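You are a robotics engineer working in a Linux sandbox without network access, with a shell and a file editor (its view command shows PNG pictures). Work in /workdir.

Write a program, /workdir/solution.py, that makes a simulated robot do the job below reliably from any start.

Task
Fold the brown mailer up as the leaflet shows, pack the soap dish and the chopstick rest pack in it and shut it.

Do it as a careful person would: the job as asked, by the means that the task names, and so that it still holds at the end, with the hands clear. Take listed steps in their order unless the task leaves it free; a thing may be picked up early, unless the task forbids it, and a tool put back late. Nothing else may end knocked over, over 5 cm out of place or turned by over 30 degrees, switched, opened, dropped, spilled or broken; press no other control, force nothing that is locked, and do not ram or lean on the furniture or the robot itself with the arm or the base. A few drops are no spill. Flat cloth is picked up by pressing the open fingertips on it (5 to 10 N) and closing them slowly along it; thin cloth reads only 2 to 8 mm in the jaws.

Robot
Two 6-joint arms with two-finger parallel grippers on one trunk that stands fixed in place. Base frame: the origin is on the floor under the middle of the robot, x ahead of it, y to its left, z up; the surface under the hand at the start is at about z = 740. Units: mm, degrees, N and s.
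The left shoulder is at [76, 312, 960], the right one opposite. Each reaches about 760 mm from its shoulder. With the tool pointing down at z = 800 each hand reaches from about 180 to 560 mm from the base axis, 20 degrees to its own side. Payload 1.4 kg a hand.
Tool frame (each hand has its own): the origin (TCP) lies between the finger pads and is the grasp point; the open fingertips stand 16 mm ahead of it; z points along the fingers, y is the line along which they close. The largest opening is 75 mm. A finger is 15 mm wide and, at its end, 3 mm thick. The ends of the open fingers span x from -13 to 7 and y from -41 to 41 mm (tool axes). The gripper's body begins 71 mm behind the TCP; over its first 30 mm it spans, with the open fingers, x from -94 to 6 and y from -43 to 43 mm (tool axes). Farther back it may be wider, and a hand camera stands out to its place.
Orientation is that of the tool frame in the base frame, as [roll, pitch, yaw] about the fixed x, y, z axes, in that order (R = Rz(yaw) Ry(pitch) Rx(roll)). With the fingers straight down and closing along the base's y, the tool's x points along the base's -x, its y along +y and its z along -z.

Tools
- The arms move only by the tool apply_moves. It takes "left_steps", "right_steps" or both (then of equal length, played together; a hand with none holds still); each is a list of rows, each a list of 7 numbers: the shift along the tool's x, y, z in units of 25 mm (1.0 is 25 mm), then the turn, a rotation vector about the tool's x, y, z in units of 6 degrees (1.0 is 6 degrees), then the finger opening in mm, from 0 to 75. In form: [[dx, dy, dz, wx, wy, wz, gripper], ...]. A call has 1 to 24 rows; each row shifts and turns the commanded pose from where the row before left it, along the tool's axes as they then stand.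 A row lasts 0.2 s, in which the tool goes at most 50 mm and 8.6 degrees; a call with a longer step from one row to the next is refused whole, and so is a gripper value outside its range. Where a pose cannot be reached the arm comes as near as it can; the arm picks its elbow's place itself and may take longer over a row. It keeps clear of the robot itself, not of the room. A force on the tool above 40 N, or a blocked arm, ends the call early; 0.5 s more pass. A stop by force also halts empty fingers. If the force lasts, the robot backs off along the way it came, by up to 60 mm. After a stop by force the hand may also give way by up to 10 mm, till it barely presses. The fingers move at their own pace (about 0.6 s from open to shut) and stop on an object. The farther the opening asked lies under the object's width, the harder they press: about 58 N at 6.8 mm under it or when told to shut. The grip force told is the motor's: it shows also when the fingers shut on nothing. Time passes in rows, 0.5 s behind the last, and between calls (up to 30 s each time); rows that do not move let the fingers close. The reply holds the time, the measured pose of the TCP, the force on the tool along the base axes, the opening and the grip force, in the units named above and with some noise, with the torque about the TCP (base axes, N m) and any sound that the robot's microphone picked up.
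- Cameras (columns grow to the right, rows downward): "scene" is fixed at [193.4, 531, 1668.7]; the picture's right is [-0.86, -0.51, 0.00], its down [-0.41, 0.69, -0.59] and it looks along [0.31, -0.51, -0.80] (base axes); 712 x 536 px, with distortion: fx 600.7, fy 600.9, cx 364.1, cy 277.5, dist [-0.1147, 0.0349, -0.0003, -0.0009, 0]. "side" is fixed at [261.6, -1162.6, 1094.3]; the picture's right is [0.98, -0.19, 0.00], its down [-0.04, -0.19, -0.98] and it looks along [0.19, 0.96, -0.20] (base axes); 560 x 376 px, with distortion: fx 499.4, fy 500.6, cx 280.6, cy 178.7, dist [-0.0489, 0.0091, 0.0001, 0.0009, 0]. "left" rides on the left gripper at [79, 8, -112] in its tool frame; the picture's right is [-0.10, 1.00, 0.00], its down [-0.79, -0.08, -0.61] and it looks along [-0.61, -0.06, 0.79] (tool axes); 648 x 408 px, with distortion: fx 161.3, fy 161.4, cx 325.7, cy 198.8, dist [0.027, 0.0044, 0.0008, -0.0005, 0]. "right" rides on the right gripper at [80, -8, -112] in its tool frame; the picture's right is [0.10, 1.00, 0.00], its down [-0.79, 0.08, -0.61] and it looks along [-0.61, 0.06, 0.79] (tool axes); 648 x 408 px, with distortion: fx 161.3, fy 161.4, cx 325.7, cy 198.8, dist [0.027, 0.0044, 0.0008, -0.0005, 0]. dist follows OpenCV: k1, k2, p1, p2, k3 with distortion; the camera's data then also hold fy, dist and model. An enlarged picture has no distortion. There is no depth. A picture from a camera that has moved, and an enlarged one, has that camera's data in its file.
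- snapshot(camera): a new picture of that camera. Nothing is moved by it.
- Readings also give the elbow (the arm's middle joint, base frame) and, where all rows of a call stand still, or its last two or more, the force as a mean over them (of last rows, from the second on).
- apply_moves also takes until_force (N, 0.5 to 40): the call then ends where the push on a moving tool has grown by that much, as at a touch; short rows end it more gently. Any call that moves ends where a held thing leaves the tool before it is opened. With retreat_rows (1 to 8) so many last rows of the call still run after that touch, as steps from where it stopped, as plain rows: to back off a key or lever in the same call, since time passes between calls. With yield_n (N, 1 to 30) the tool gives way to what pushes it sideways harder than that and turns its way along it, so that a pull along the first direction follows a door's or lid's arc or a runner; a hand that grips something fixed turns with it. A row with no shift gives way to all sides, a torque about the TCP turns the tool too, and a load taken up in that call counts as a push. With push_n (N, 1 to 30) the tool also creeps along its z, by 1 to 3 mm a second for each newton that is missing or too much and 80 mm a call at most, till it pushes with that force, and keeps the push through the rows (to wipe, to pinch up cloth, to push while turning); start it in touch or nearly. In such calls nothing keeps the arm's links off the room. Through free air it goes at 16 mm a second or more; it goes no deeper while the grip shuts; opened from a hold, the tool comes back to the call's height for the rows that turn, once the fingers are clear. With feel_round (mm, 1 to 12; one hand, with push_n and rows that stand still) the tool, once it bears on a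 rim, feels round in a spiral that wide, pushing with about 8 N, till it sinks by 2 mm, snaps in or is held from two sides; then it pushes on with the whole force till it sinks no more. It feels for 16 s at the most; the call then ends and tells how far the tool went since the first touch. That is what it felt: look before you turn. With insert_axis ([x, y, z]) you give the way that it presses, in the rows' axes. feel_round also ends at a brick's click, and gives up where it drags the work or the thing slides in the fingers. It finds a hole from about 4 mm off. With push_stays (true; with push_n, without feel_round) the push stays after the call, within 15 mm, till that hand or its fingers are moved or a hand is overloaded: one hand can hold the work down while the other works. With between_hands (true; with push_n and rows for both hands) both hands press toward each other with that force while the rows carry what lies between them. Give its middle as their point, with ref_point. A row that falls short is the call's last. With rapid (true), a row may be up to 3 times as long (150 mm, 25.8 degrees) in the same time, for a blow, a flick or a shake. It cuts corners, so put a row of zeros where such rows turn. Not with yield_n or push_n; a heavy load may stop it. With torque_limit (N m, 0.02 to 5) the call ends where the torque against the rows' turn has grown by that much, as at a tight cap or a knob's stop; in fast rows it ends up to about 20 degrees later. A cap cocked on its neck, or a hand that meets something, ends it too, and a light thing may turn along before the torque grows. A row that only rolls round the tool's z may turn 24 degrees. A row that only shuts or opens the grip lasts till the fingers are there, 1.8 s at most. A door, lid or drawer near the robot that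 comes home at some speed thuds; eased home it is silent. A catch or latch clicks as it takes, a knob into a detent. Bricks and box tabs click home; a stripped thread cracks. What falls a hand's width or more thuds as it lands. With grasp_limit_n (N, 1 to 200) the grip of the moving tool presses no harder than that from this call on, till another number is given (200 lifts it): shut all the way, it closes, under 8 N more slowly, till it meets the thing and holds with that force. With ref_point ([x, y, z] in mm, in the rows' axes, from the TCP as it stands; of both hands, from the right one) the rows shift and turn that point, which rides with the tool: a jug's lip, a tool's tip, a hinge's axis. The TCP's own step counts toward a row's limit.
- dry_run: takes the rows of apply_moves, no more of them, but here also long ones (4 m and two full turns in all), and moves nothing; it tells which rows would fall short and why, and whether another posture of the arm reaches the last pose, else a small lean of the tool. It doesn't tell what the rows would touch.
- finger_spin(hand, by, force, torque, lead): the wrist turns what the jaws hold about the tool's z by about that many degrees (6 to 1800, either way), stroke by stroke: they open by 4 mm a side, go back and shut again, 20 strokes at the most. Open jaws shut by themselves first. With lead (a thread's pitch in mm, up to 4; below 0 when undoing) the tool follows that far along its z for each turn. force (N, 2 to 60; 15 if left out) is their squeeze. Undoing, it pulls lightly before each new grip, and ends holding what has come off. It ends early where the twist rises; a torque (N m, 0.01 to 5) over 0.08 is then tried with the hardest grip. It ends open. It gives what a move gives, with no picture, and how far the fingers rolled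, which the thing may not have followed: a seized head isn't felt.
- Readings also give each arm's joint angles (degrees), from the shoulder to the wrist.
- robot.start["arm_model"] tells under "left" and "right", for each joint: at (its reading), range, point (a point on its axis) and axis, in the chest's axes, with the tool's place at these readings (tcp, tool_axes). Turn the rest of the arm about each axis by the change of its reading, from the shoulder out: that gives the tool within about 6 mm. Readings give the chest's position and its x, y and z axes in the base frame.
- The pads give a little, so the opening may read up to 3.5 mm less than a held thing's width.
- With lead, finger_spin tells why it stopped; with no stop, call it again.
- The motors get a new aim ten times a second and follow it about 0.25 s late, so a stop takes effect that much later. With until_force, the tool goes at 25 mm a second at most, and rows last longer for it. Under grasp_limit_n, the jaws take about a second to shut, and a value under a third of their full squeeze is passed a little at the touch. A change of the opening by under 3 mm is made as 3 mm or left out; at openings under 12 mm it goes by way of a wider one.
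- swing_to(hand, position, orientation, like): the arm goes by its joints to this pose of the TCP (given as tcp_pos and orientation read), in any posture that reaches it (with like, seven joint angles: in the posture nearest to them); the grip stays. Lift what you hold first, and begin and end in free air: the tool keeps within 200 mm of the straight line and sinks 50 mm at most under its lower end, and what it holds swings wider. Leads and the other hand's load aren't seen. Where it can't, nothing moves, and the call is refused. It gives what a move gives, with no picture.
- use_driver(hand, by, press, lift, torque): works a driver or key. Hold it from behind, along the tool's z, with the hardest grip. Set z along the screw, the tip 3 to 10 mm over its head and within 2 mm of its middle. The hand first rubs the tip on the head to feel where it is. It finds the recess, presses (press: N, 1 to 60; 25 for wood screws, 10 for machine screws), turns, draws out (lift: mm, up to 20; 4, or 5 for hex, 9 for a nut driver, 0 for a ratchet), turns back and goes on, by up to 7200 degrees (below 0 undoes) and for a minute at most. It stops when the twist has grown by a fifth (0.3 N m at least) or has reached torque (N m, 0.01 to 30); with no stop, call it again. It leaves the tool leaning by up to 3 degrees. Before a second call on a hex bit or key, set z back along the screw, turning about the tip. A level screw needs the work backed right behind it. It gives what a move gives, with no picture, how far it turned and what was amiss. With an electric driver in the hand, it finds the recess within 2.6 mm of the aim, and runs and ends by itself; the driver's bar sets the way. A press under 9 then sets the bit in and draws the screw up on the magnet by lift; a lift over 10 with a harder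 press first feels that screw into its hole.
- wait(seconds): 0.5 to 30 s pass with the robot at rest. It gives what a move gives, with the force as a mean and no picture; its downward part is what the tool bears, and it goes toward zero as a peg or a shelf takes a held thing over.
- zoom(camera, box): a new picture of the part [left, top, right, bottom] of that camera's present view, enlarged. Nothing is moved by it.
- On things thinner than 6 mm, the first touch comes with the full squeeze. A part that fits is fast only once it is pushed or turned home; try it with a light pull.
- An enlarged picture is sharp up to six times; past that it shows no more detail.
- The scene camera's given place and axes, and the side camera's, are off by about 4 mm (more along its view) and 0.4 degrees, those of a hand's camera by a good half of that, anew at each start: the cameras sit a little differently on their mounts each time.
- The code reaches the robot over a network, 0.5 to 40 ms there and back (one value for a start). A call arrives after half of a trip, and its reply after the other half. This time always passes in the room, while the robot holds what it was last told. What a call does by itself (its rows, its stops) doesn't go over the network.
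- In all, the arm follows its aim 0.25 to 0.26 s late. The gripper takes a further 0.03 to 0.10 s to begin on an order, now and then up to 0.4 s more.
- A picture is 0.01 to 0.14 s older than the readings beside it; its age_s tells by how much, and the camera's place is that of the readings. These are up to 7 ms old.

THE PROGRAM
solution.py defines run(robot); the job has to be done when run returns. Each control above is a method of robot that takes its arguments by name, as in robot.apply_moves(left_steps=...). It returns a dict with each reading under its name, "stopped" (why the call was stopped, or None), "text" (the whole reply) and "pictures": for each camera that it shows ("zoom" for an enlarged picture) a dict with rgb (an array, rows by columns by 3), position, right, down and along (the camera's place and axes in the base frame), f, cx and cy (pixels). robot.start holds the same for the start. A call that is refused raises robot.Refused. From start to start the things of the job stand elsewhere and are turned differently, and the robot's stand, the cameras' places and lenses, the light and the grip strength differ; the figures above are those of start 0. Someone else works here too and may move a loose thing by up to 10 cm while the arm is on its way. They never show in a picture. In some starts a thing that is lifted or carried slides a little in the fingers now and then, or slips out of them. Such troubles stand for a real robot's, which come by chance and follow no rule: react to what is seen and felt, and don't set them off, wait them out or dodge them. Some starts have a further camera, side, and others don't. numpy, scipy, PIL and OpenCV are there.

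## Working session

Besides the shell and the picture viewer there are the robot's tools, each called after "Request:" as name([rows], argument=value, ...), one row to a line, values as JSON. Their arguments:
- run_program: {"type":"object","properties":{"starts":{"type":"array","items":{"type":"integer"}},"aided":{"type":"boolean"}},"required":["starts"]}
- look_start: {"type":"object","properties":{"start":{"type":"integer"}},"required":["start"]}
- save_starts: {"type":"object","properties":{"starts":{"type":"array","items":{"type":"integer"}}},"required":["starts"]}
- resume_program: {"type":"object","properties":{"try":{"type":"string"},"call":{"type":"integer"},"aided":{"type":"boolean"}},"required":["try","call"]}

Start 0 reads:
time: 0.0
left_tcp_pos: [246.0, 483.6, 1003.8]
left_orientation: [178.8, 0.0, -179.9]
left_ft_force: [0.7, 0.1, 0.1]
left_wrist_torque: [0.0, 0.02, -0.01]
left_grip_width: 74.9
left_grasp_force: 0.0
left_joint angles: [-38.1, 4.3, 0.0, 94.7, 80.3, 91.0, -37.9]
left_elbow: [91.9, 325.1, 1222.9]
right_tcp_pos: [313.2, -115.7, 950.5]
right_orientation: [-179.7, 0.0, -179.8]
right_ft_force: [-0.3, 0.3, -0.1]
right_wrist_torque: [0.04, -0.02, 0.01]
right_grip_width: 74.9
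right_grasp_force: 0.1
right_joint angles: [32.0, 17.5, 0.0, 91.1, 71.6, 90.3, 31.8]
right_elbow: [143.9, -248.1, 1212.1]
chest position: [0.0, -0.1, 959.9]
chest axes: [[1.0, -0.0004, 0.0], [0.0004, 1.0, 0.0], [0.0, 0.0, 1.0]]
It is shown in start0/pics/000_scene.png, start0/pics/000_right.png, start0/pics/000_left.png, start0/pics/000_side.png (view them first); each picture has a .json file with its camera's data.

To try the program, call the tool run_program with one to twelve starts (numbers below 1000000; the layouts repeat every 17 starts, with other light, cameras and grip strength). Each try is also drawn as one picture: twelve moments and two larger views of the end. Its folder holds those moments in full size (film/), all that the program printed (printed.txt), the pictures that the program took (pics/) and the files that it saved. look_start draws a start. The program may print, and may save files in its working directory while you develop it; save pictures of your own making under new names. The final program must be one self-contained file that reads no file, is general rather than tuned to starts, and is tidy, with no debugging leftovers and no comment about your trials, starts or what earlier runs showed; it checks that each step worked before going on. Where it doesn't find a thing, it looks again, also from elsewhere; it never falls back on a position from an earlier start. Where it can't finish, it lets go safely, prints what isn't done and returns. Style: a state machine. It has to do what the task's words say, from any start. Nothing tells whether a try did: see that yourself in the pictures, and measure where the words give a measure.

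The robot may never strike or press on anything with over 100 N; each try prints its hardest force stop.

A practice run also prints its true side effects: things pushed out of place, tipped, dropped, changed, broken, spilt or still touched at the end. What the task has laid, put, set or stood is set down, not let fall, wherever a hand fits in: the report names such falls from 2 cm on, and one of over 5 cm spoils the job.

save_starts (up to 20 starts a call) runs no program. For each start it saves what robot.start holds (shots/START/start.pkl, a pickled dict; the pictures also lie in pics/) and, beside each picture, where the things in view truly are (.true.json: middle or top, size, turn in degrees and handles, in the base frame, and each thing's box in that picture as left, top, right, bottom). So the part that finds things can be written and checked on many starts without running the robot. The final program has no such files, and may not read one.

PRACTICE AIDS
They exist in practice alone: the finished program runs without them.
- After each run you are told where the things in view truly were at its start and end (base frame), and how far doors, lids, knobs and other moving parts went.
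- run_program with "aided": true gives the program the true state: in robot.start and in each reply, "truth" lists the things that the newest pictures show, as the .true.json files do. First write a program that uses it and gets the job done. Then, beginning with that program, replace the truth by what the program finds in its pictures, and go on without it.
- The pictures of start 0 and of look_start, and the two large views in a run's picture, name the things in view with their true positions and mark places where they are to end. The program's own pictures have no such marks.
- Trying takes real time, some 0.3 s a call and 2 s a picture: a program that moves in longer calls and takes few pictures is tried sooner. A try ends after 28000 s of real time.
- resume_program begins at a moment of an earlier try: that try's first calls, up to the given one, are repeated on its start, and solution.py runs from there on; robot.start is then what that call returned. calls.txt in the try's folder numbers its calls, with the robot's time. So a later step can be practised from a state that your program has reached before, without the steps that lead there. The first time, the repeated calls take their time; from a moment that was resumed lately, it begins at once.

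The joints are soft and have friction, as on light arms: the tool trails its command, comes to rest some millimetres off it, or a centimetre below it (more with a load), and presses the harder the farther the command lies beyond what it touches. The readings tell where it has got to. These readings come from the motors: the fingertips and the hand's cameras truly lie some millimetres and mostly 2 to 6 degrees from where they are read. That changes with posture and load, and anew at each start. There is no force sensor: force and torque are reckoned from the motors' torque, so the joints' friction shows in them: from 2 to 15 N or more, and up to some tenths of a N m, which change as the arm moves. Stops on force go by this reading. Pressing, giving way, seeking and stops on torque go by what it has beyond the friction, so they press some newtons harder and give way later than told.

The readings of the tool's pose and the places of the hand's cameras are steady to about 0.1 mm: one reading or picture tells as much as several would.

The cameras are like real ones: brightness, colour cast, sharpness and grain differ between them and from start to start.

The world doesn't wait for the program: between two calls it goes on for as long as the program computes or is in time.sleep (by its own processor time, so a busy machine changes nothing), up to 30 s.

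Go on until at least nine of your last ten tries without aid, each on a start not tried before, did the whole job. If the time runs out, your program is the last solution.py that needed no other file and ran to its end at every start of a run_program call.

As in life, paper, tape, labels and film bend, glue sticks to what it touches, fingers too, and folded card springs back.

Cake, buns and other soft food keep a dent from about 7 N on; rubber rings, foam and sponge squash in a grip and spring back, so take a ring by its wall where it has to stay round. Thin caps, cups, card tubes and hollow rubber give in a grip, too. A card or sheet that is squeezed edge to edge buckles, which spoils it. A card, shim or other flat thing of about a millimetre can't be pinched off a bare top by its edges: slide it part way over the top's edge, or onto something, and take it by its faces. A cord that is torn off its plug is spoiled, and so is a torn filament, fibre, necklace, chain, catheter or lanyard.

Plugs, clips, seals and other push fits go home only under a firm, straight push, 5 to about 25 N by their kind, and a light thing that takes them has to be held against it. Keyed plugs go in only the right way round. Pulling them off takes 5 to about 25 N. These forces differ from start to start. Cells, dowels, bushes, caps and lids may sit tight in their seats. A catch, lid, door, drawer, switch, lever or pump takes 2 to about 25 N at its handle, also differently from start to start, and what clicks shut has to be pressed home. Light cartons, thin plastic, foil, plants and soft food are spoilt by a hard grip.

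```bash
cd /workdir && ls -laR . | head -60 && cat start0/pics/*.json; nproc; free -g; python3 -V
```

```text
.:
total 16
drwxr-xr-x  4 agent agent 4096 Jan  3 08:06 .
drwxr-xr-x 22 root  root  4096 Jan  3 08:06 ..
drwxr-xr-x  2 agent agent 4096 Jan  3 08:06 pics
drwxr-xr-x  3 agent agent 4096 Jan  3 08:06 start0

./pics:
total 8
drwxr-xr-x 2 agent agent 4096 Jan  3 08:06 .
drwxr-xr-x 4 agent agent 4096 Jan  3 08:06 ..

./start0:
total 12
drwxr-xr-x 3 agent agent 4096 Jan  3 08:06 .
drwxr-xr-x 4 agent agent 4096 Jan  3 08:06 ..
drwxr-xr-x 2 agent agent 4096 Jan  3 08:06 pics

./start0/pics:
total 1516
drwxr-xr-x 2 agent agent   4096 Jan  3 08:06 .
drwxr-xr-x 3 agent agent   4096 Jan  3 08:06 ..
-rw-r--r-- 1 agent agent    271 Jan  1  1970 000_left.json
-rw-r--r-- 1 agent agent 321991 Jan  1  1970 000_left.png
-rw-r--r-- 1 agent agent    274 Jan  1  1970 000_right.json
-rw-r--r-- 1 agent agent 360187 Jan  1  1970 000_right.png
-rw-r--r-- 1 agent agent    275 Jan  1  1970 000_scene.json
-rw-r--r-- 1 agent agent 514521 Jan  1  1970 000_scene.png
-rw-r--r-- 1 agent agent    275 Jan  1  1970 000_side.json
-rw-r--r-- 1 agent agent 323780 Jan  1  1970 000_side.png
{"position": [165.8, 488.9, 1117.1], "right": [0.0971, 0.995, 0.0222], "down": [0.7871, -0.0904, 0.6101], "along": [0.609, -0.0418, -0.792], "f": 161.3, "cx": 325.7, "cy": 198.8, "fy": 161.4, "dist": [0.027, 0.0044, 0.0008, -0.0005, 0], "model": "radial", "age_s": 0.083}{"position": [235.2, -123.8, 1062.9], "right": [-0.0986, 0.9951, -0.0043], "down": [0.7866, 0.0807, 0.6122], "along": [0.6096, 0.057, -0.7907], "f": 161.3, "cx": 325.7, "cy": 198.8, "fy": 161.4, "dist": [0.027, 0.0044, 0.0008, -0.0005, 0], "model": "radial", "age_s": 0.104}{"position": [193.4, 531.0, 1668.7], "right": [-0.8573, -0.5148, 0.0], "down":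 [-0.414, 0.6894, -0.5944], "along": [0.306, -0.5095, -0.8042], "f": 600.7, "cx": 364.1, "cy": 277.5, "fy": 600.9, "dist": [-0.1147, 0.0349, -0.0003, -0.0009, 0], "model": "radial", "age_s": 0.074}{"position": [261.6, -1162.6, 1094.3], "right": [0.9811, -0.1935, 0.0], "down": [-0.0384, -0.1947, -0.9801], "along": [0.1896, 0.9616, -0.1984], "f": 499.4, "cx": 280.6, "cy": 178.7, "fy": 500.6, "dist": [-0.0489, 0.0091, 0.0001, 0.0009, 0], "model": "radial", "age_s": 0.08}2
               total        used        free      shared  buff/cache   available
Mem:               3           0           3           0           0           3
Swap:              0           0           0
Python 3.13.15
```

View /workdir/start0/pics/000_scene.png

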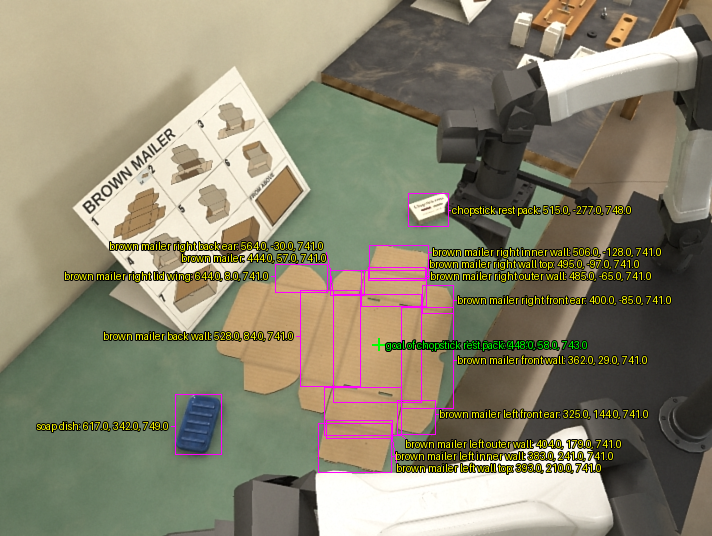

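View /workdir/start0/pics/000_right.png

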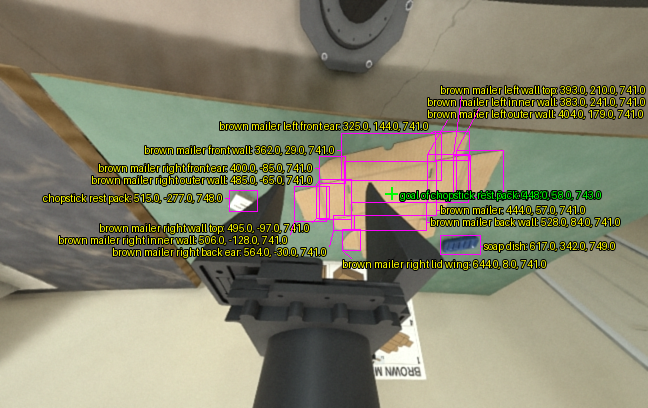

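View /workdir/start0/pics/000_left.png

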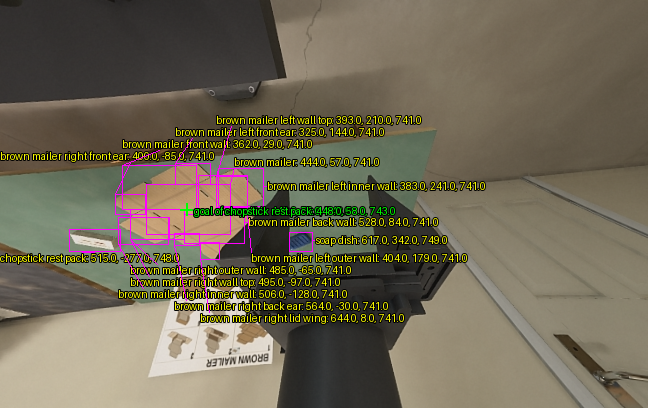

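View /workdir/start0/pics/000_side.png

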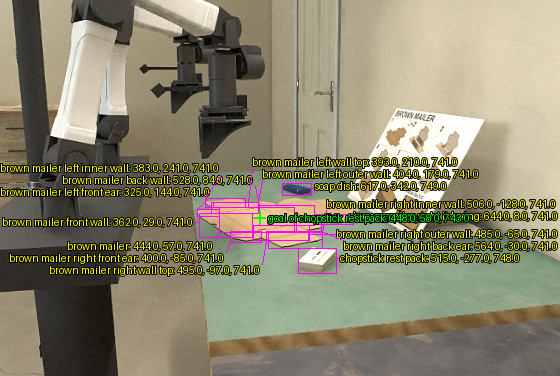

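Request:
save_starts(starts=[0,1,2,3,4,5,6,7,8,9,10,11,12,13,14,15,16])

```text
shots/0: start.pkl, pics/000_scene.true.json, pics/000_right.true.json, pics/000_left.true.json, pics/000_side.true.json
shots/1: start.pkl, pics/000_scene.true.json, pics/000_right.true.json, pics/000_left.true.json, pics/000_side.true.json
shots/2: start.pkl, pics/000_scene.true.json, pics/000_right.true.json, pics/000_left.true.json, pics/000_side.true.json
shots/3: start.pkl, pics/000_scene.true.json, pics/000_right.true.json, pics/000_left.true.json, pics/000_side.true.json
shots/4: start.pkl, pics/000_scene.true.json, pics/000_right.true.json, pics/000_left.true.json, pics/000_side.true.json
shots/5: start.pkl, pics/000_scene.true.json, pics/000_right.true.json, pics/000_left.true.json, pics/000_side.true.json
shots/6: start.pkl, pics/000_scene.true.json, pics/000_right.true.json, pics/000_left.true.json, pics/000_side.true.json
shots/7: start.pkl, pics/000_scene.true.json, pics/000_right.true.json, pics/000_left.true.json, pics/000_side.true.json
shots/8: start.pkl, pics/000_scene.true.json, pics/000_right.true.json, pics/000_left.true.json, pics/000_side.true.json
shots/9: start.pkl, pics/000_scene.true.json, pics/000_right.true.json, pics/000_left.true.json, pics/000_side.true.json
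shots/10: start.pkl, pics/000_scene.true.json, pics/000_right.true.json, pics/000_left.true.json, pics/000_side.true.json
shots/11: start.pkl, pics/000_scene.true.json, pics/000_right.true.json, pics/000_left.true.json, pics/000_side.true.json
shots/12: start.pkl, pics/000_scene.true.json, pics/000_right.true.json, pics/000_left.true.json, pics/000_side.true.json
shots/13: start.pkl, pics/000_scene.true.json, pics/000_right.true.json, pics/000_left.true.json, pics/000_side.true.json
shots/14: start.pkl, pics/000_scene.true.json, pics/000_right.true.json, pics/000_left.true.json, pics/000_side.true.json
shots/15: start.pkl, pics/000_scene.true.json, pics/000_right.true.json, pics/000_left.true.json, pics/000_side.true.json
shots/16: start.pkl, pics/000_scene.true.json, pics/000_right.true.json, pics/000_left.true.json, pics/000_side.true.json
```

```bash
cd /workdir && ls shots/0/pics; cat shots/0/pics/000_scene.true.json; echo; python3 -c "
import pickle
d=pickle.load(open('shots/0/start.pkl','rb'))
for k,v in d.items():
    if k=='pictures':
        for c,p in v.items():
            print(c,{a:(b.shape if hasattr(b,'shape') and a=='rgb' else b) for a,b in p.items()})
    else: print(k,':',v)
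"; pip list 2>/dev/null
```

```text
000_left.json
000_left.png
000_left.true.json
000_right.json
000_right.png
000_right.true.json
000_scene.json
000_scene.png
000_scene.true.json
000_side.json
000_side.png
000_side.true.json
{"time_s": 0.0, "things": [{"name": "brown mailer", "centre": [444.0, 57.0, 741.0], "size": [196.0, 115.0, 3.0], "yaw": -72.0, "tilt": 0, "foot_top_z": [740.0, 743.0], "box": [333, 294, 421, 402]}, {"name": "soap dish", "centre": [617.0, 342.0, 749.0], "size": [94.0, 54.0, 18.0], "yaw": -66.0, "tilt": 0, "foot_top_z": [740.0, 757.0], "box": [175, 394, 221, 454]}, {"name": "brown mailer inside", "top": [448.0, 58.0, 743.0], "size": [152.0, 88.0], "yaw": -72.0}, {"name": "chopstick rest pack", "centre": [515.0, -277.0, 748.0], "size": [85.0, 48.0, 17.0], "yaw": -124.0, "tilt": 0, "foot_top_z": [740.0, 757.0], "box": [408, 193, 448, 226]}, {"name": "brown mailer right front ear", "centre": [400.0, -85.0, 741.0], "handles": [[410.0, -103.0, 741.0]], "moves": "turns", "axis": [-0.95, -0.31, 0.0], "pivot": [390.0, -61.0, 741.0], "now": -0.0, "shut_open": [90.0, 0.0], "box": [422, 285, 453, 313]}, {"name": "brown mailer front wall", "centre": [362.0, 29.0, 741.0], "moves": "turns", "axis": [-0.31, 0.95, 0.0], "pivot": [390.0, 39.0, 741.0], "now": 0.0, "shut_open": [90.0, 0.0], "box": [401, 307, 453, 408]}, {"name": "brown mailer right outer wall", "centre": [485.0, -65.0, 741.0], "moves": "turns", "axis": [-0.95, -0.31, 0.0], "pivot": [475.0, -37.0, 741.0], "now": -0.0, "shut_open": [90.0, 0.0], "box": [361, 270, 426, 306]}, {"name": "brown mailer right wall top", "centre": [495.0, -97.0, 741.0], "moves": "turns", "axis": [-0.95, -0.31, 0.0], "pivot": [494.0, -94.0, 741.0], "now": 0.0, "shut_open": [90.0, 0.0], "box": [368, 267, 425, 280]}, {"name": "brown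 mailer right inner wall", "centre": [506.0, -128.0, 741.0], "handles": [[512.0, -149.0, 741.0]], "moves": "turns", "axis": [-0.95, -0.31, 0.0], "pivot": [496.0, -100.0, 741.0], "now": 0.0, "shut_open": [90.0, 0.0], "box": [369, 245, 428, 278]}, {"name": "brown mailer left front ear", "centre": [325.0, 144.0, 741.0], "handles": [[322.0, 164.0, 741.0]], "moves": "turns", "axis": [0.95, 0.31, 0.0], "pivot": [331.0, 119.0, 741.0], "now": -0.0, "shut_open": [90.0, 0.0], "box": [397, 400, 435, 434]}, {"name": "brown mailer right back ear", "centre": [564.0, -30.0, 741.0], "handles": [[567.0, -51.0, 741.0]], "moves": "turns", "axis": [-0.95, -0.31, 0.0], "pivot": [558.0, -6.0, 741.0], "now": 0.0, "shut_open": [90.0, 0.0], "box": [330, 270, 364, 295]}, {"name": "brown mailer back wall", "centre": [528.0, 84.0, 741.0], "moves": "turns", "axis": [0.31, -0.95, 0.0], "pivot": [499.0, 75.0, 741.0], "now": -0.0, "shut_open": [90.0, 0.0], "box": [300, 290, 360, 386]}, {"name": "brown mailer left outer wall", "centre": [404.0, 179.0, 741.0], "moves": "turns", "axis": [0.95, 0.31, 0.0], "pivot": [413.0, 150.0, 741.0], "now": -0.0, "shut_open": [90.0, 0.0], "box": [324, 387, 401, 435]}, {"name": "brown mailer left inner wall", "centre": [383.0, 241.0, 741.0], "handles": [[376.0, 262.0, 741.0]], "moves": "turns", "axis": [0.95, 0.31, 0.0], "pivot": [392.0, 213.0, 741.0], "now": 0.0, "shut_open": [90.0, 0.0], "box": [318, 423, 391, 472]}, {"name": "brown mailer left wall top", "centre": [393.0, 210.0, 741.0], "moves": "turns", "axis": [0.95, 0.31, 0.0], "pivot": [395.0, 207.0, 741.0], "now": 0.0, "shut_open": [90.0, 0.0], "box": [326, 420, 392, 438]}, {"name": "brown mailer right lid wing", "centre": [644.0, 8.0, 741.0], "handles": [[662.0, -8.0, 741.0]], "moves": "turns", "axis": [-0.95,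 -0.31, 0.0], "pivot": [635.0, 28.0, 741.0], "now": 0.0, "shut_open": [90.0, 0.0], "box": [275, 264, 327, 292]}]}
stopped : None
text : time: 0.0
left_tcp_pos: [246.0, 483.6, 1003.8]
left_orientation: [178.8, 0.0, -179.9]
left_ft_force: [0.7, 0.1, 0.1]
left_wrist_torque: [0.0, 0.02, -0.01]
left_grip_width: 74.9
left_grasp_force: 0.0
left_joint angles: [-38.1, 4.3, 0.0, 94.7, 80.3, 91.0, -37.9]
left_elbow: [91.9, 325.1, 1222.9]
right_tcp_pos: [313.2, -115.7, 950.5]
right_orientation: [-179.7, 0.0, -179.8]
right_ft_force: [-0.3, 0.3, -0.1]
right_wrist_torque: [0.04, -0.02, 0.01]
right_grip_width: 74.9
right_grasp_force: 0.1
right_joint angles: [32.0, 17.5, 0.0, 91.1, 71.6, 90.3, 31.8]
right_elbow: [143.9, -248.1, 1212.1]
chest position: [0.0, -0.1, 959.9]
chest axes: [[1.0, -0.0004, 0.0], [0.0004, 1.0, 0.0], [0.0, 0.0, 1.0]]
time : 0.0
left_tcp_pos : [246.0, 483.6, 1003.8]
left_orientation : [178.8, 0.0, -179.9]
left_ft_force : [0.7, 0.1, 0.1]
left_wrist_torque : [0.0, 0.02, -0.01]
left_grip_width : 74.9
left_grasp_force : 0.0
left_joint angles : [-38.1, 4.3, 0.0, 94.7, 80.3, 91.0, -37.9]
left_elbow : [91.9, 325.1, 1222.9]
right_tcp_pos : [313.2, -115.7, 950.5]
right_orientation : [-179.7, 0.0, -179.8]
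right_ft_force : [-0.3, 0.3, -0.1]
right_wrist_torque : [0.04, -0.02, 0.01]
right_grip_width : 74.9
right_grasp_force : 0.1
right_joint angles : [32.0, 17.5, 0.0, 91.1, 71.6, 90.3, 31.8]
right_elbow : [143.9, -248.1, 1212.1]
chest position : [0.0, -0.1, 959.9]
chest axes : [[1.0, -0.0004, 0.0], [0.0004, 1.0, 0.0], [0.0, 0.0, 1.0]]
scene {'position': array([ 193.4,  531. , 1668.7]), 'right': array([-0.8573, -0.5148,  0.    ]), 'down': array([-0.414 ,  0.6894, -0.5944]), 'along': array([ 0.306 , -0.5095, -0.8042]), 'f': 600.7, 'cx': 364.1, 'cy': 277.5, 'fy': 600.9, 'dist': array([-0.1147,  0.0349, -0.0003, -0.0009,  0.    ]), 'model': 'radial', 'age_s': 0.074, 'rgb': (536, 712, 3)}
right {'position': array([ 235.2, -123.8, 1062.9]), 'right': array([-0.0986,  0.9951, -0.0043]), 'down': array([0.7866, 0.0807, 0.6122]), 'along': array([ 0.6096,  0.057 , -0.7907]), 'f': 161.3, 'cx': 325.7, 'cy': 198.8, 'fy': 161.4, 'dist': array([ 0.027 ,  0.0044,  0.0008, -0.0005,  0.    ]), 'model': 'radial', 'age_s': 0.104, 'rgb': (408, 648, 3)}
left {'position': array([ 165.8,  488.9, 1117.1]), 'right': array([0.0971, 0.995 , 0.0222]), 'down': array([ 0.7871, -0.0904,  0.6101]), 'along': array([ 0.609 , -0.0418, -0.792 ]), 'f': 161.3, 'cx': 325.7, 'cy': 198.8, 'fy': 161.4, 'dist': array([ 0.027 ,  0.0044,  0.0008, -0.0005,  0.    ]), 'model': 'radial', 'age_s': 0.083, 'rgb': (408, 648, 3)}
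side {'position': array([  261.6, -1162.6,  1094.3]), 'right': array([ 0.9811, -0.1935,  0.    ]), 'down': array([-0.0384, -0.1947, -0.9801]), 'along': array([ 0.1896,  0.9616, -0.1984]), 'f': 499.4, 'cx': 280.6, 'cy': 178.7, 'fy': 500.6, 'dist': array([-0.0489,  0.0091,  0.0001,  0.0009,  0.    ]), 'model': 'radial', 'age_s': 0.08, 'rgb': (376, 560, 3)}
arm_model : {'left': {'at': [-38.07, 4.32, 0.0, 94.7, 80.26, 90.98, -37.93], 'range': [[-148.0, 173.0], [-88.0, 118.0], [0.0, 0.0], [2.0, 175.0], [-88.0, 88.0], [2.0, 178.0], [-118.0, 118.0]], 'point': [[60.0, 300.0, -40.9], [75.8, 312.3, 0.0], [75.8, 312.3, 0.0], [91.4, 324.6, 263.2], [289.3, 479.6, 284.1], [321.1, 504.5, 210.6], [290.0, 480.9, 174.8]], 'axis': [[0.0, 0.0, -1.0], [-0.6167, 0.7872, 0.0], [0.0, 0.0, 0.0], [-0.6167, 0.7872, 0.0], [-0.6167, 0.7872, 0.0], [0.7872, 0.6166, 0.0124], [0.0007, -0.0211, 0.9998]], 'slides': [False, False, False, False, False, False, False], 'tcp': [245.9, 483.6, 43.8], 'tool_axes': [[-1.0, -0.0026, 0.0007], [-0.0026, 0.9998, 0.0211], [-0.0007, 0.0211, -0.9998]]}, 'right': {'at': [31.97, 17.46, 0.0, 91.08, 71.64, 90.27, 31.77], 'range': [[-148.0, 173.0], [-88.0, 118.0], [0.0, 0.0], [2.0, 175.0], [-88.0, 88.0], [2.0, 178.0], [-118.0, 118.0]], 'point': [[60.0, -300.0, -40.9], [77.0, -289.4, 0.0], [77.0, -289.4, 0.0], [144.1, -247.5, 251.8], [357.4, -114.4, 230.9], [390.7, -93.6, 156.7], [357.2, -114.7, 121.6]], 'axis': [[0.0, 0.0, 1.0], [-0.5295, 0.8483, 0.0], [0.0, 0.0, 0.0], [-0.5295, 0.8483, 0.0], [-0.5295, 0.8483, 0.0], [-0.8483, -0.5295, 0.003], [0.0, -0.0056, -1.0]], 'slides': [False, False, False, False, False, False, False], 'tcp': [313.2, -115.6, -9.4], 'tool_axes': [[-1.0, -0.0035, 0.0], [-0.0035, 1.0, -0.0056], [0.0, -0.0056, -1.0]]}}
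```

```bash
cd /workdir && cat > truthtab.py <<'E'
import json,glob,pickle,numpy as np
for s in range(17):
    T={}
    for f in glob.glob(f'shots/{s}/pics/*.true.json'):
        for t in json.load(open(f))['things']: T[t['name']]=t
    d=pickle.load(open(f'shots/{s}/start.pkl','rb'))
    print('---',s,list(d['pictures']), d['left_tcp_pos'],d['right_tcp_pos'],d['chest position'],d['pictures']['scene']['position'],d['pictures']['scene']['f'],d['pictures']['scene']['rgb'].shape)
    for n,t in T.items():
        if 'moves' not in t: print('  ',n,t.get('centre',t.get('top')),t['size'],t['yaw'])
    print('   parts',len([1 for t in T.values() if 'moves' in t]))
E
python3 truthtab.py
python3 -c "
from PIL import Image
ims=[Image.open(f'/workdir/shots/{s}/pics/000_scene.png') for s in range(17)]
print([i.size for i in ims])
for k in range(3):
    W=Image.new('RGB',(712*3,536*2))
    for j,im in enumerate(ims[k*6:k*6+6]): W.paste(im,((j%3)*712,(j//3)*536))
    W.save(f'/workdir/pics/m{k}.png')
"
```

```text
--- 0 ['scene', 'right', 'left', 'side'] [246.0, 483.6, 1003.8] [313.2, -115.7, 950.5] [0.0, -0.1, 959.9] [ 193.4  531.  1668.7] 600.7 (536, 712, 3)
   brown mailer [444.0, 57.0, 741.0] [196.0, 115.0, 3.0] -72.0
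   soap dish [617.0, 342.0, 749.0] [94.0, 54.0, 18.0] -66.0
   brown mailer inside [448.0, 58.0, 743.0] [152.0, 88.0] -72.0
   chopstick rest pack [515.0, -277.0, 748.0] [85.0, 48.0, 17.0] -124.0
   parts 12
--- 1 ['scene', 'right', 'left', 'side'] [226.8, 498.8, 998.3] [290.7, -424.0, 951.0] [0.1, 0.0, 960.0] [ 231.9 -518.6 1663.9] 618.0 (536, 712, 3)
   brown mailer [334.0, 83.0, 741.0] [196.0, 115.0, 3.0] -93.0
   soap dish [587.0, 351.0, 749.0] [94.0, 54.0, 18.0] -81.0
   brown mailer inside [338.0, 83.0, 743.0] [152.0, 88.0] -93.0
   chopstick rest pack [560.0, -179.0, 748.0] [85.0, 48.0, 17.0] 108.0
   parts 9
--- 2 ['scene', 'right', 'left', 'side'] [324.0, 388.5, 980.7] [270.9, -1.2, 950.8] [0.0, 0.2, 960.1] [ 647.1 -562.3 1349.9] 560.7 (536, 712, 3)
   brown mailer [379.0, 149.0, 741.0] [196.0, 115.0, 3.0] 112.0
   soap dish [340.0, 439.0, 749.0] [94.0, 54.0, 18.0] 82.0
   brown mailer inside [376.0, 147.0, 743.0] [152.0, 88.0] 112.0
   chopstick rest pack [334.0, -142.0, 748.0] [85.0, 48.0, 17.0] -159.0
   parts 12
--- 3 ['scene', 'right', 'left', 'side'] [295.1, 264.2, 952.3] [271.7, -24.6, 949.5] [0.0, -0.0, 960.1] [  95.9  720.  1546.5] 586.7 (536, 712, 3)
   brown mailer [331.0, 100.0, 741.0] [196.0, 115.0, 3.0] -117.0
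   soap dish [352.0, 438.0, 749.0] [94.0, 54.0, 18.0] -134.0
   brown mailer inside [335.0, 99.0, 743.0] [152.0, 88.0] -117.0
   chopstick rest pack [265.0, -170.0, 748.0] [85.0, 48.0, 17.0] -35.0
   parts 12
--- 4 ['scene', 'right', 'left', 'side'] [321.3, 234.1, 999.2] [321.5, -89.1, 951.1] [0.0, 0.2, 960.1] [  94.  -933.2 1520.5] 658.0 (536, 712, 3)
   brown mailer [433.0, 59.0, 741.0] [196.0, 115.0, 3.0] 116.0
   soap dish [397.0, 378.0, 749.0] [94.0, 54.0, 18.0] -150.0
   brown mailer inside [430.0, 57.0, 743.0] [152.0, 88.0] 116.0
   chopstick rest pack [367.0, -222.0, 748.0] [85.0, 48.0, 17.0] -32.0
   parts 12
--- 5 ['scene', 'right', 'left', 'side'] [326.9, 73.2, 952.4] [242.3, -485.6, 979.4] [0.0, -0.1, 960.0] [  99.4 -513.8 1673.6] 600.6 (536, 712, 3)
   brown mailer [494.0, -21.0, 741.0] [196.0, 115.0, 3.0] 60.0
   soap dish [577.0, 251.0, 749.0] [94.0, 54.0, 18.0] 60.0
   brown mailer inside [490.0, -19.0, 743.0] [152.0, 88.0] 60.0
   chopstick rest pack [547.0, -497.0, 748.0] [85.0, 48.0, 17.0] 67.0
   parts 12
--- 6 ['scene', 'right', 'left', 'side'] [259.8, 471.4, 973.5] [312.0, -119.1, 951.1] [0.0, -0.0, 960.1] [ 631.  1110.1 1598.6] 658.0 (536, 712, 3)
   brown mailer [457.0, 9.0, 741.0] [196.0, 115.0, 3.0] -79.0
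   soap dish [542.0, 333.0, 749.0] [94.0, 54.0, 18.0] 177.0
   brown mailer inside [461.0, 10.0, 743.0] [152.0, 88.0] -79.0
   chopstick rest pack [400.0, -314.0, 748.0] [85.0, 48.0, 17.0] 81.0
   parts 12
--- 7 ['scene', 'right', 'left', 'side'] [303.8, 139.4, 989.0] [267.1, -56.5, 1001.4] [-0.1, 0.0, 960.1] [ 322.9 -618.8 1437.8] 489.9 (536, 712, 3)
   brown mailer [425.0, 58.0, 741.0] [196.0, 115.0, 3.0] -51.0
   soap dish [485.0, 368.0, 749.0] [94.0, 54.0, 18.0] 174.0
   brown mailer inside [428.0, 60.0, 743.0] [152.0, 88.0] -51.0
   chopstick rest pack [447.0, -270.0, 748.0] [85.0, 48.0, 17.0] 27.0
   parts 12
--- 8 ['scene', 'right', 'left', 'side'] [307.6, 383.1, 948.3] [343.8, -280.4, 983.8] [0.1, 0.1, 959.8] [ 766.5  497.2 1582.7] 538.6 (536, 712, 3)
   brown mailer [362.0, -159.0, 741.0] [196.0, 115.0, 3.0] -83.0
   soap dish [475.0, 207.0, 749.0] [94.0, 54.0, 18.0] -90.0
   brown mailer inside [366.0, -158.0, 743.0] [152.0, 88.0] -83.0
   chopstick rest pack [274.0, -426.0, 748.0] [85.0, 48.0, 17.0] 16.0
   parts 12
--- 9 ['scene', 'right', 'left', 'side'] [313.8, 542.9, 952.7] [273.2, -452.1, 994.7] [-0.1, 0.1, 960.0] [ 266.8 -577.8 1665.5] 591.0 (536, 712, 3)
   brown mailer [455.0, 39.0, 741.0] [196.0, 115.0, 3.0] 38.0
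   soap dish [605.0, 314.0, 749.0] [94.0, 54.0, 18.0] -15.0
   brown mailer inside [453.0, 42.0, 743.0] [152.0, 88.0] 38.0
   chopstick rest pack [463.0, -280.0, 748.0] [85.0, 48.0, 17.0] -60.0
   parts 3
--- 10 ['scene', 'right', 'left', 'side'] [279.6, 435.2, 969.9] [284.2, -176.1, 1006.3] [0.0, 0.0, 960.0] [ 263.3 -796.2 1447.2] 493.9 (536, 712, 3)
   brown mailer [461.0, -67.0, 741.0] [196.0, 115.0, 3.0] -70.0
   soap dish [615.0, 306.0, 749.0] [94.0, 54.0, 18.0] 15.0
   brown mailer inside [465.0, -66.0, 743.0] [152.0, 88.0] -70.0
   chopstick rest pack [368.0, -409.0, 748.0] [85.0, 48.0, 17.0] -168.0
   parts 12
--- 11 ['scene', 'right', 'left', 'side'] [322.6, 82.6, 952.2] [251.1, -478.0, 979.8] [0.0, -0.1, 959.8] [  49.9  892.  1694.2] 658.0 (536, 712, 3)
   brown mailer [400.0, -46.0, 741.0] [196.0, 115.0, 3.0] -75.0
   soap dish [439.0, 338.0, 749.0] [94.0, 54.0, 18.0] 105.0
   brown mailer inside [404.0, -45.0, 743.0] [152.0, 88.0] -75.0
   chopstick rest pack [465.0, -348.0, 748.0] [85.0, 48.0, 17.0] -175.0
   parts 12
--- 12 ['scene', 'right', 'left', 'side'] [264.0, 459.0, 985.7] [358.2, -165.5, 951.6] [-0.0, -0.0, 960.1] [ 559.5  807.9 1394.6] 577.1 (536, 712, 3)
   brown mailer [384.0, -7.0, 741.0] [196.0, 115.0, 3.0] -128.0
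   soap dish [530.0, 313.0, 749.0] [94.0, 54.0, 18.0] 112.0
   brown mailer inside [387.0, -9.0, 743.0] [152.0, 88.0] -128.0
   chopstick rest pack [433.0, -319.0, 748.0] [85.0, 48.0, 17.0] 134.0
   parts 12
--- 13 ['scene', 'right', 'left', 'side'] [267.2, 54.4, 952.0] [334.4, -211.9, 950.7] [-0.0, 0.2, 960.1] [  -29.1 -1043.3  1603.7] 658.0 (536, 712, 3)
   brown mailer [323.0, -97.0, 741.0] [196.0, 115.0, 3.0] -110.0
   soap dish [337.0, 322.0, 749.0] [94.0, 54.0, 18.0] -19.0
   brown mailer inside [326.0, -99.0, 743.0] [152.0, 88.0] -110.0
   chopstick rest pack [506.0, -420.0, 748.0] [85.0, 48.0, 17.0] 16.0
   parts 12
--- 14 ['scene', 'right', 'left', 'side'] [268.2, 457.9, 978.4] [257.9, -472.3, 1021.2] [0.0, 0.1, 959.9] [ 175.8  527.  1656.9] 450.4 (536, 712, 3)
   brown mailer [383.0, 3.0, 741.0] [196.0, 115.0, 3.0] -116.0
   soap dish [619.0, 224.0, 749.0] [94.0, 54.0, 18.0] -59.0
   brown mailer inside [387.0, 1.0, 743.0] [152.0, 88.0] -116.0
   chopstick rest pack [557.0, -310.0, 748.0] [85.0, 48.0, 17.0] -20.0
   parts 8
--- 15 ['scene', 'right', 'left', 'side'] [258.6, 87.5, 1005.7] [296.3, -153.8, 1006.1] [0.1, 0.0, 960.0] [ 271.   653.5 1484.2] 644.0 (536, 712, 3)
   brown mailer [308.0, -14.0, 741.0] [196.0, 115.0, 3.0] -83.0
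   soap dish [432.0, 314.0, 749.0] [94.0, 54.0, 18.0] 18.0
   brown mailer inside [312.0, -13.0, 743.0] [152.0, 88.0] -83.0
   chopstick rest pack [316.0, -324.0, 748.0] [85.0, 48.0, 17.0] 71.0
   parts 12
--- 16 ['scene', 'right', 'left', 'side'] [276.5, 444.4, 1006.2] [286.9, -170.3, 1008.5] [-0.0, -0.1, 960.1] [ -83.3 -950.8 1627.5] 658.0 (536, 712, 3)
   brown mailer [419.0, -31.0, 741.0] [196.0, 115.0, 3.0] -25.0
   soap dish [572.0, 294.0, 749.0] [94.0, 54.0, 18.0] 156.0
   brown mailer inside [421.0, -27.0, 743.0] [152.0, 88.0] -25.0
   chopstick rest pack [379.0, -406.0, 748.0] [85.0, 48.0, 17.0] 163.0
   parts 12
[(712, 536), (712, 536), (712, 536), (712, 536), (712, 536), (712, 536), (712, 536), (712, 536), (712, 536), (712, 536), (712, 536), (712, 536), (712, 536), (712, 536), (712, 536), (712, 536), (712, 536)]
```

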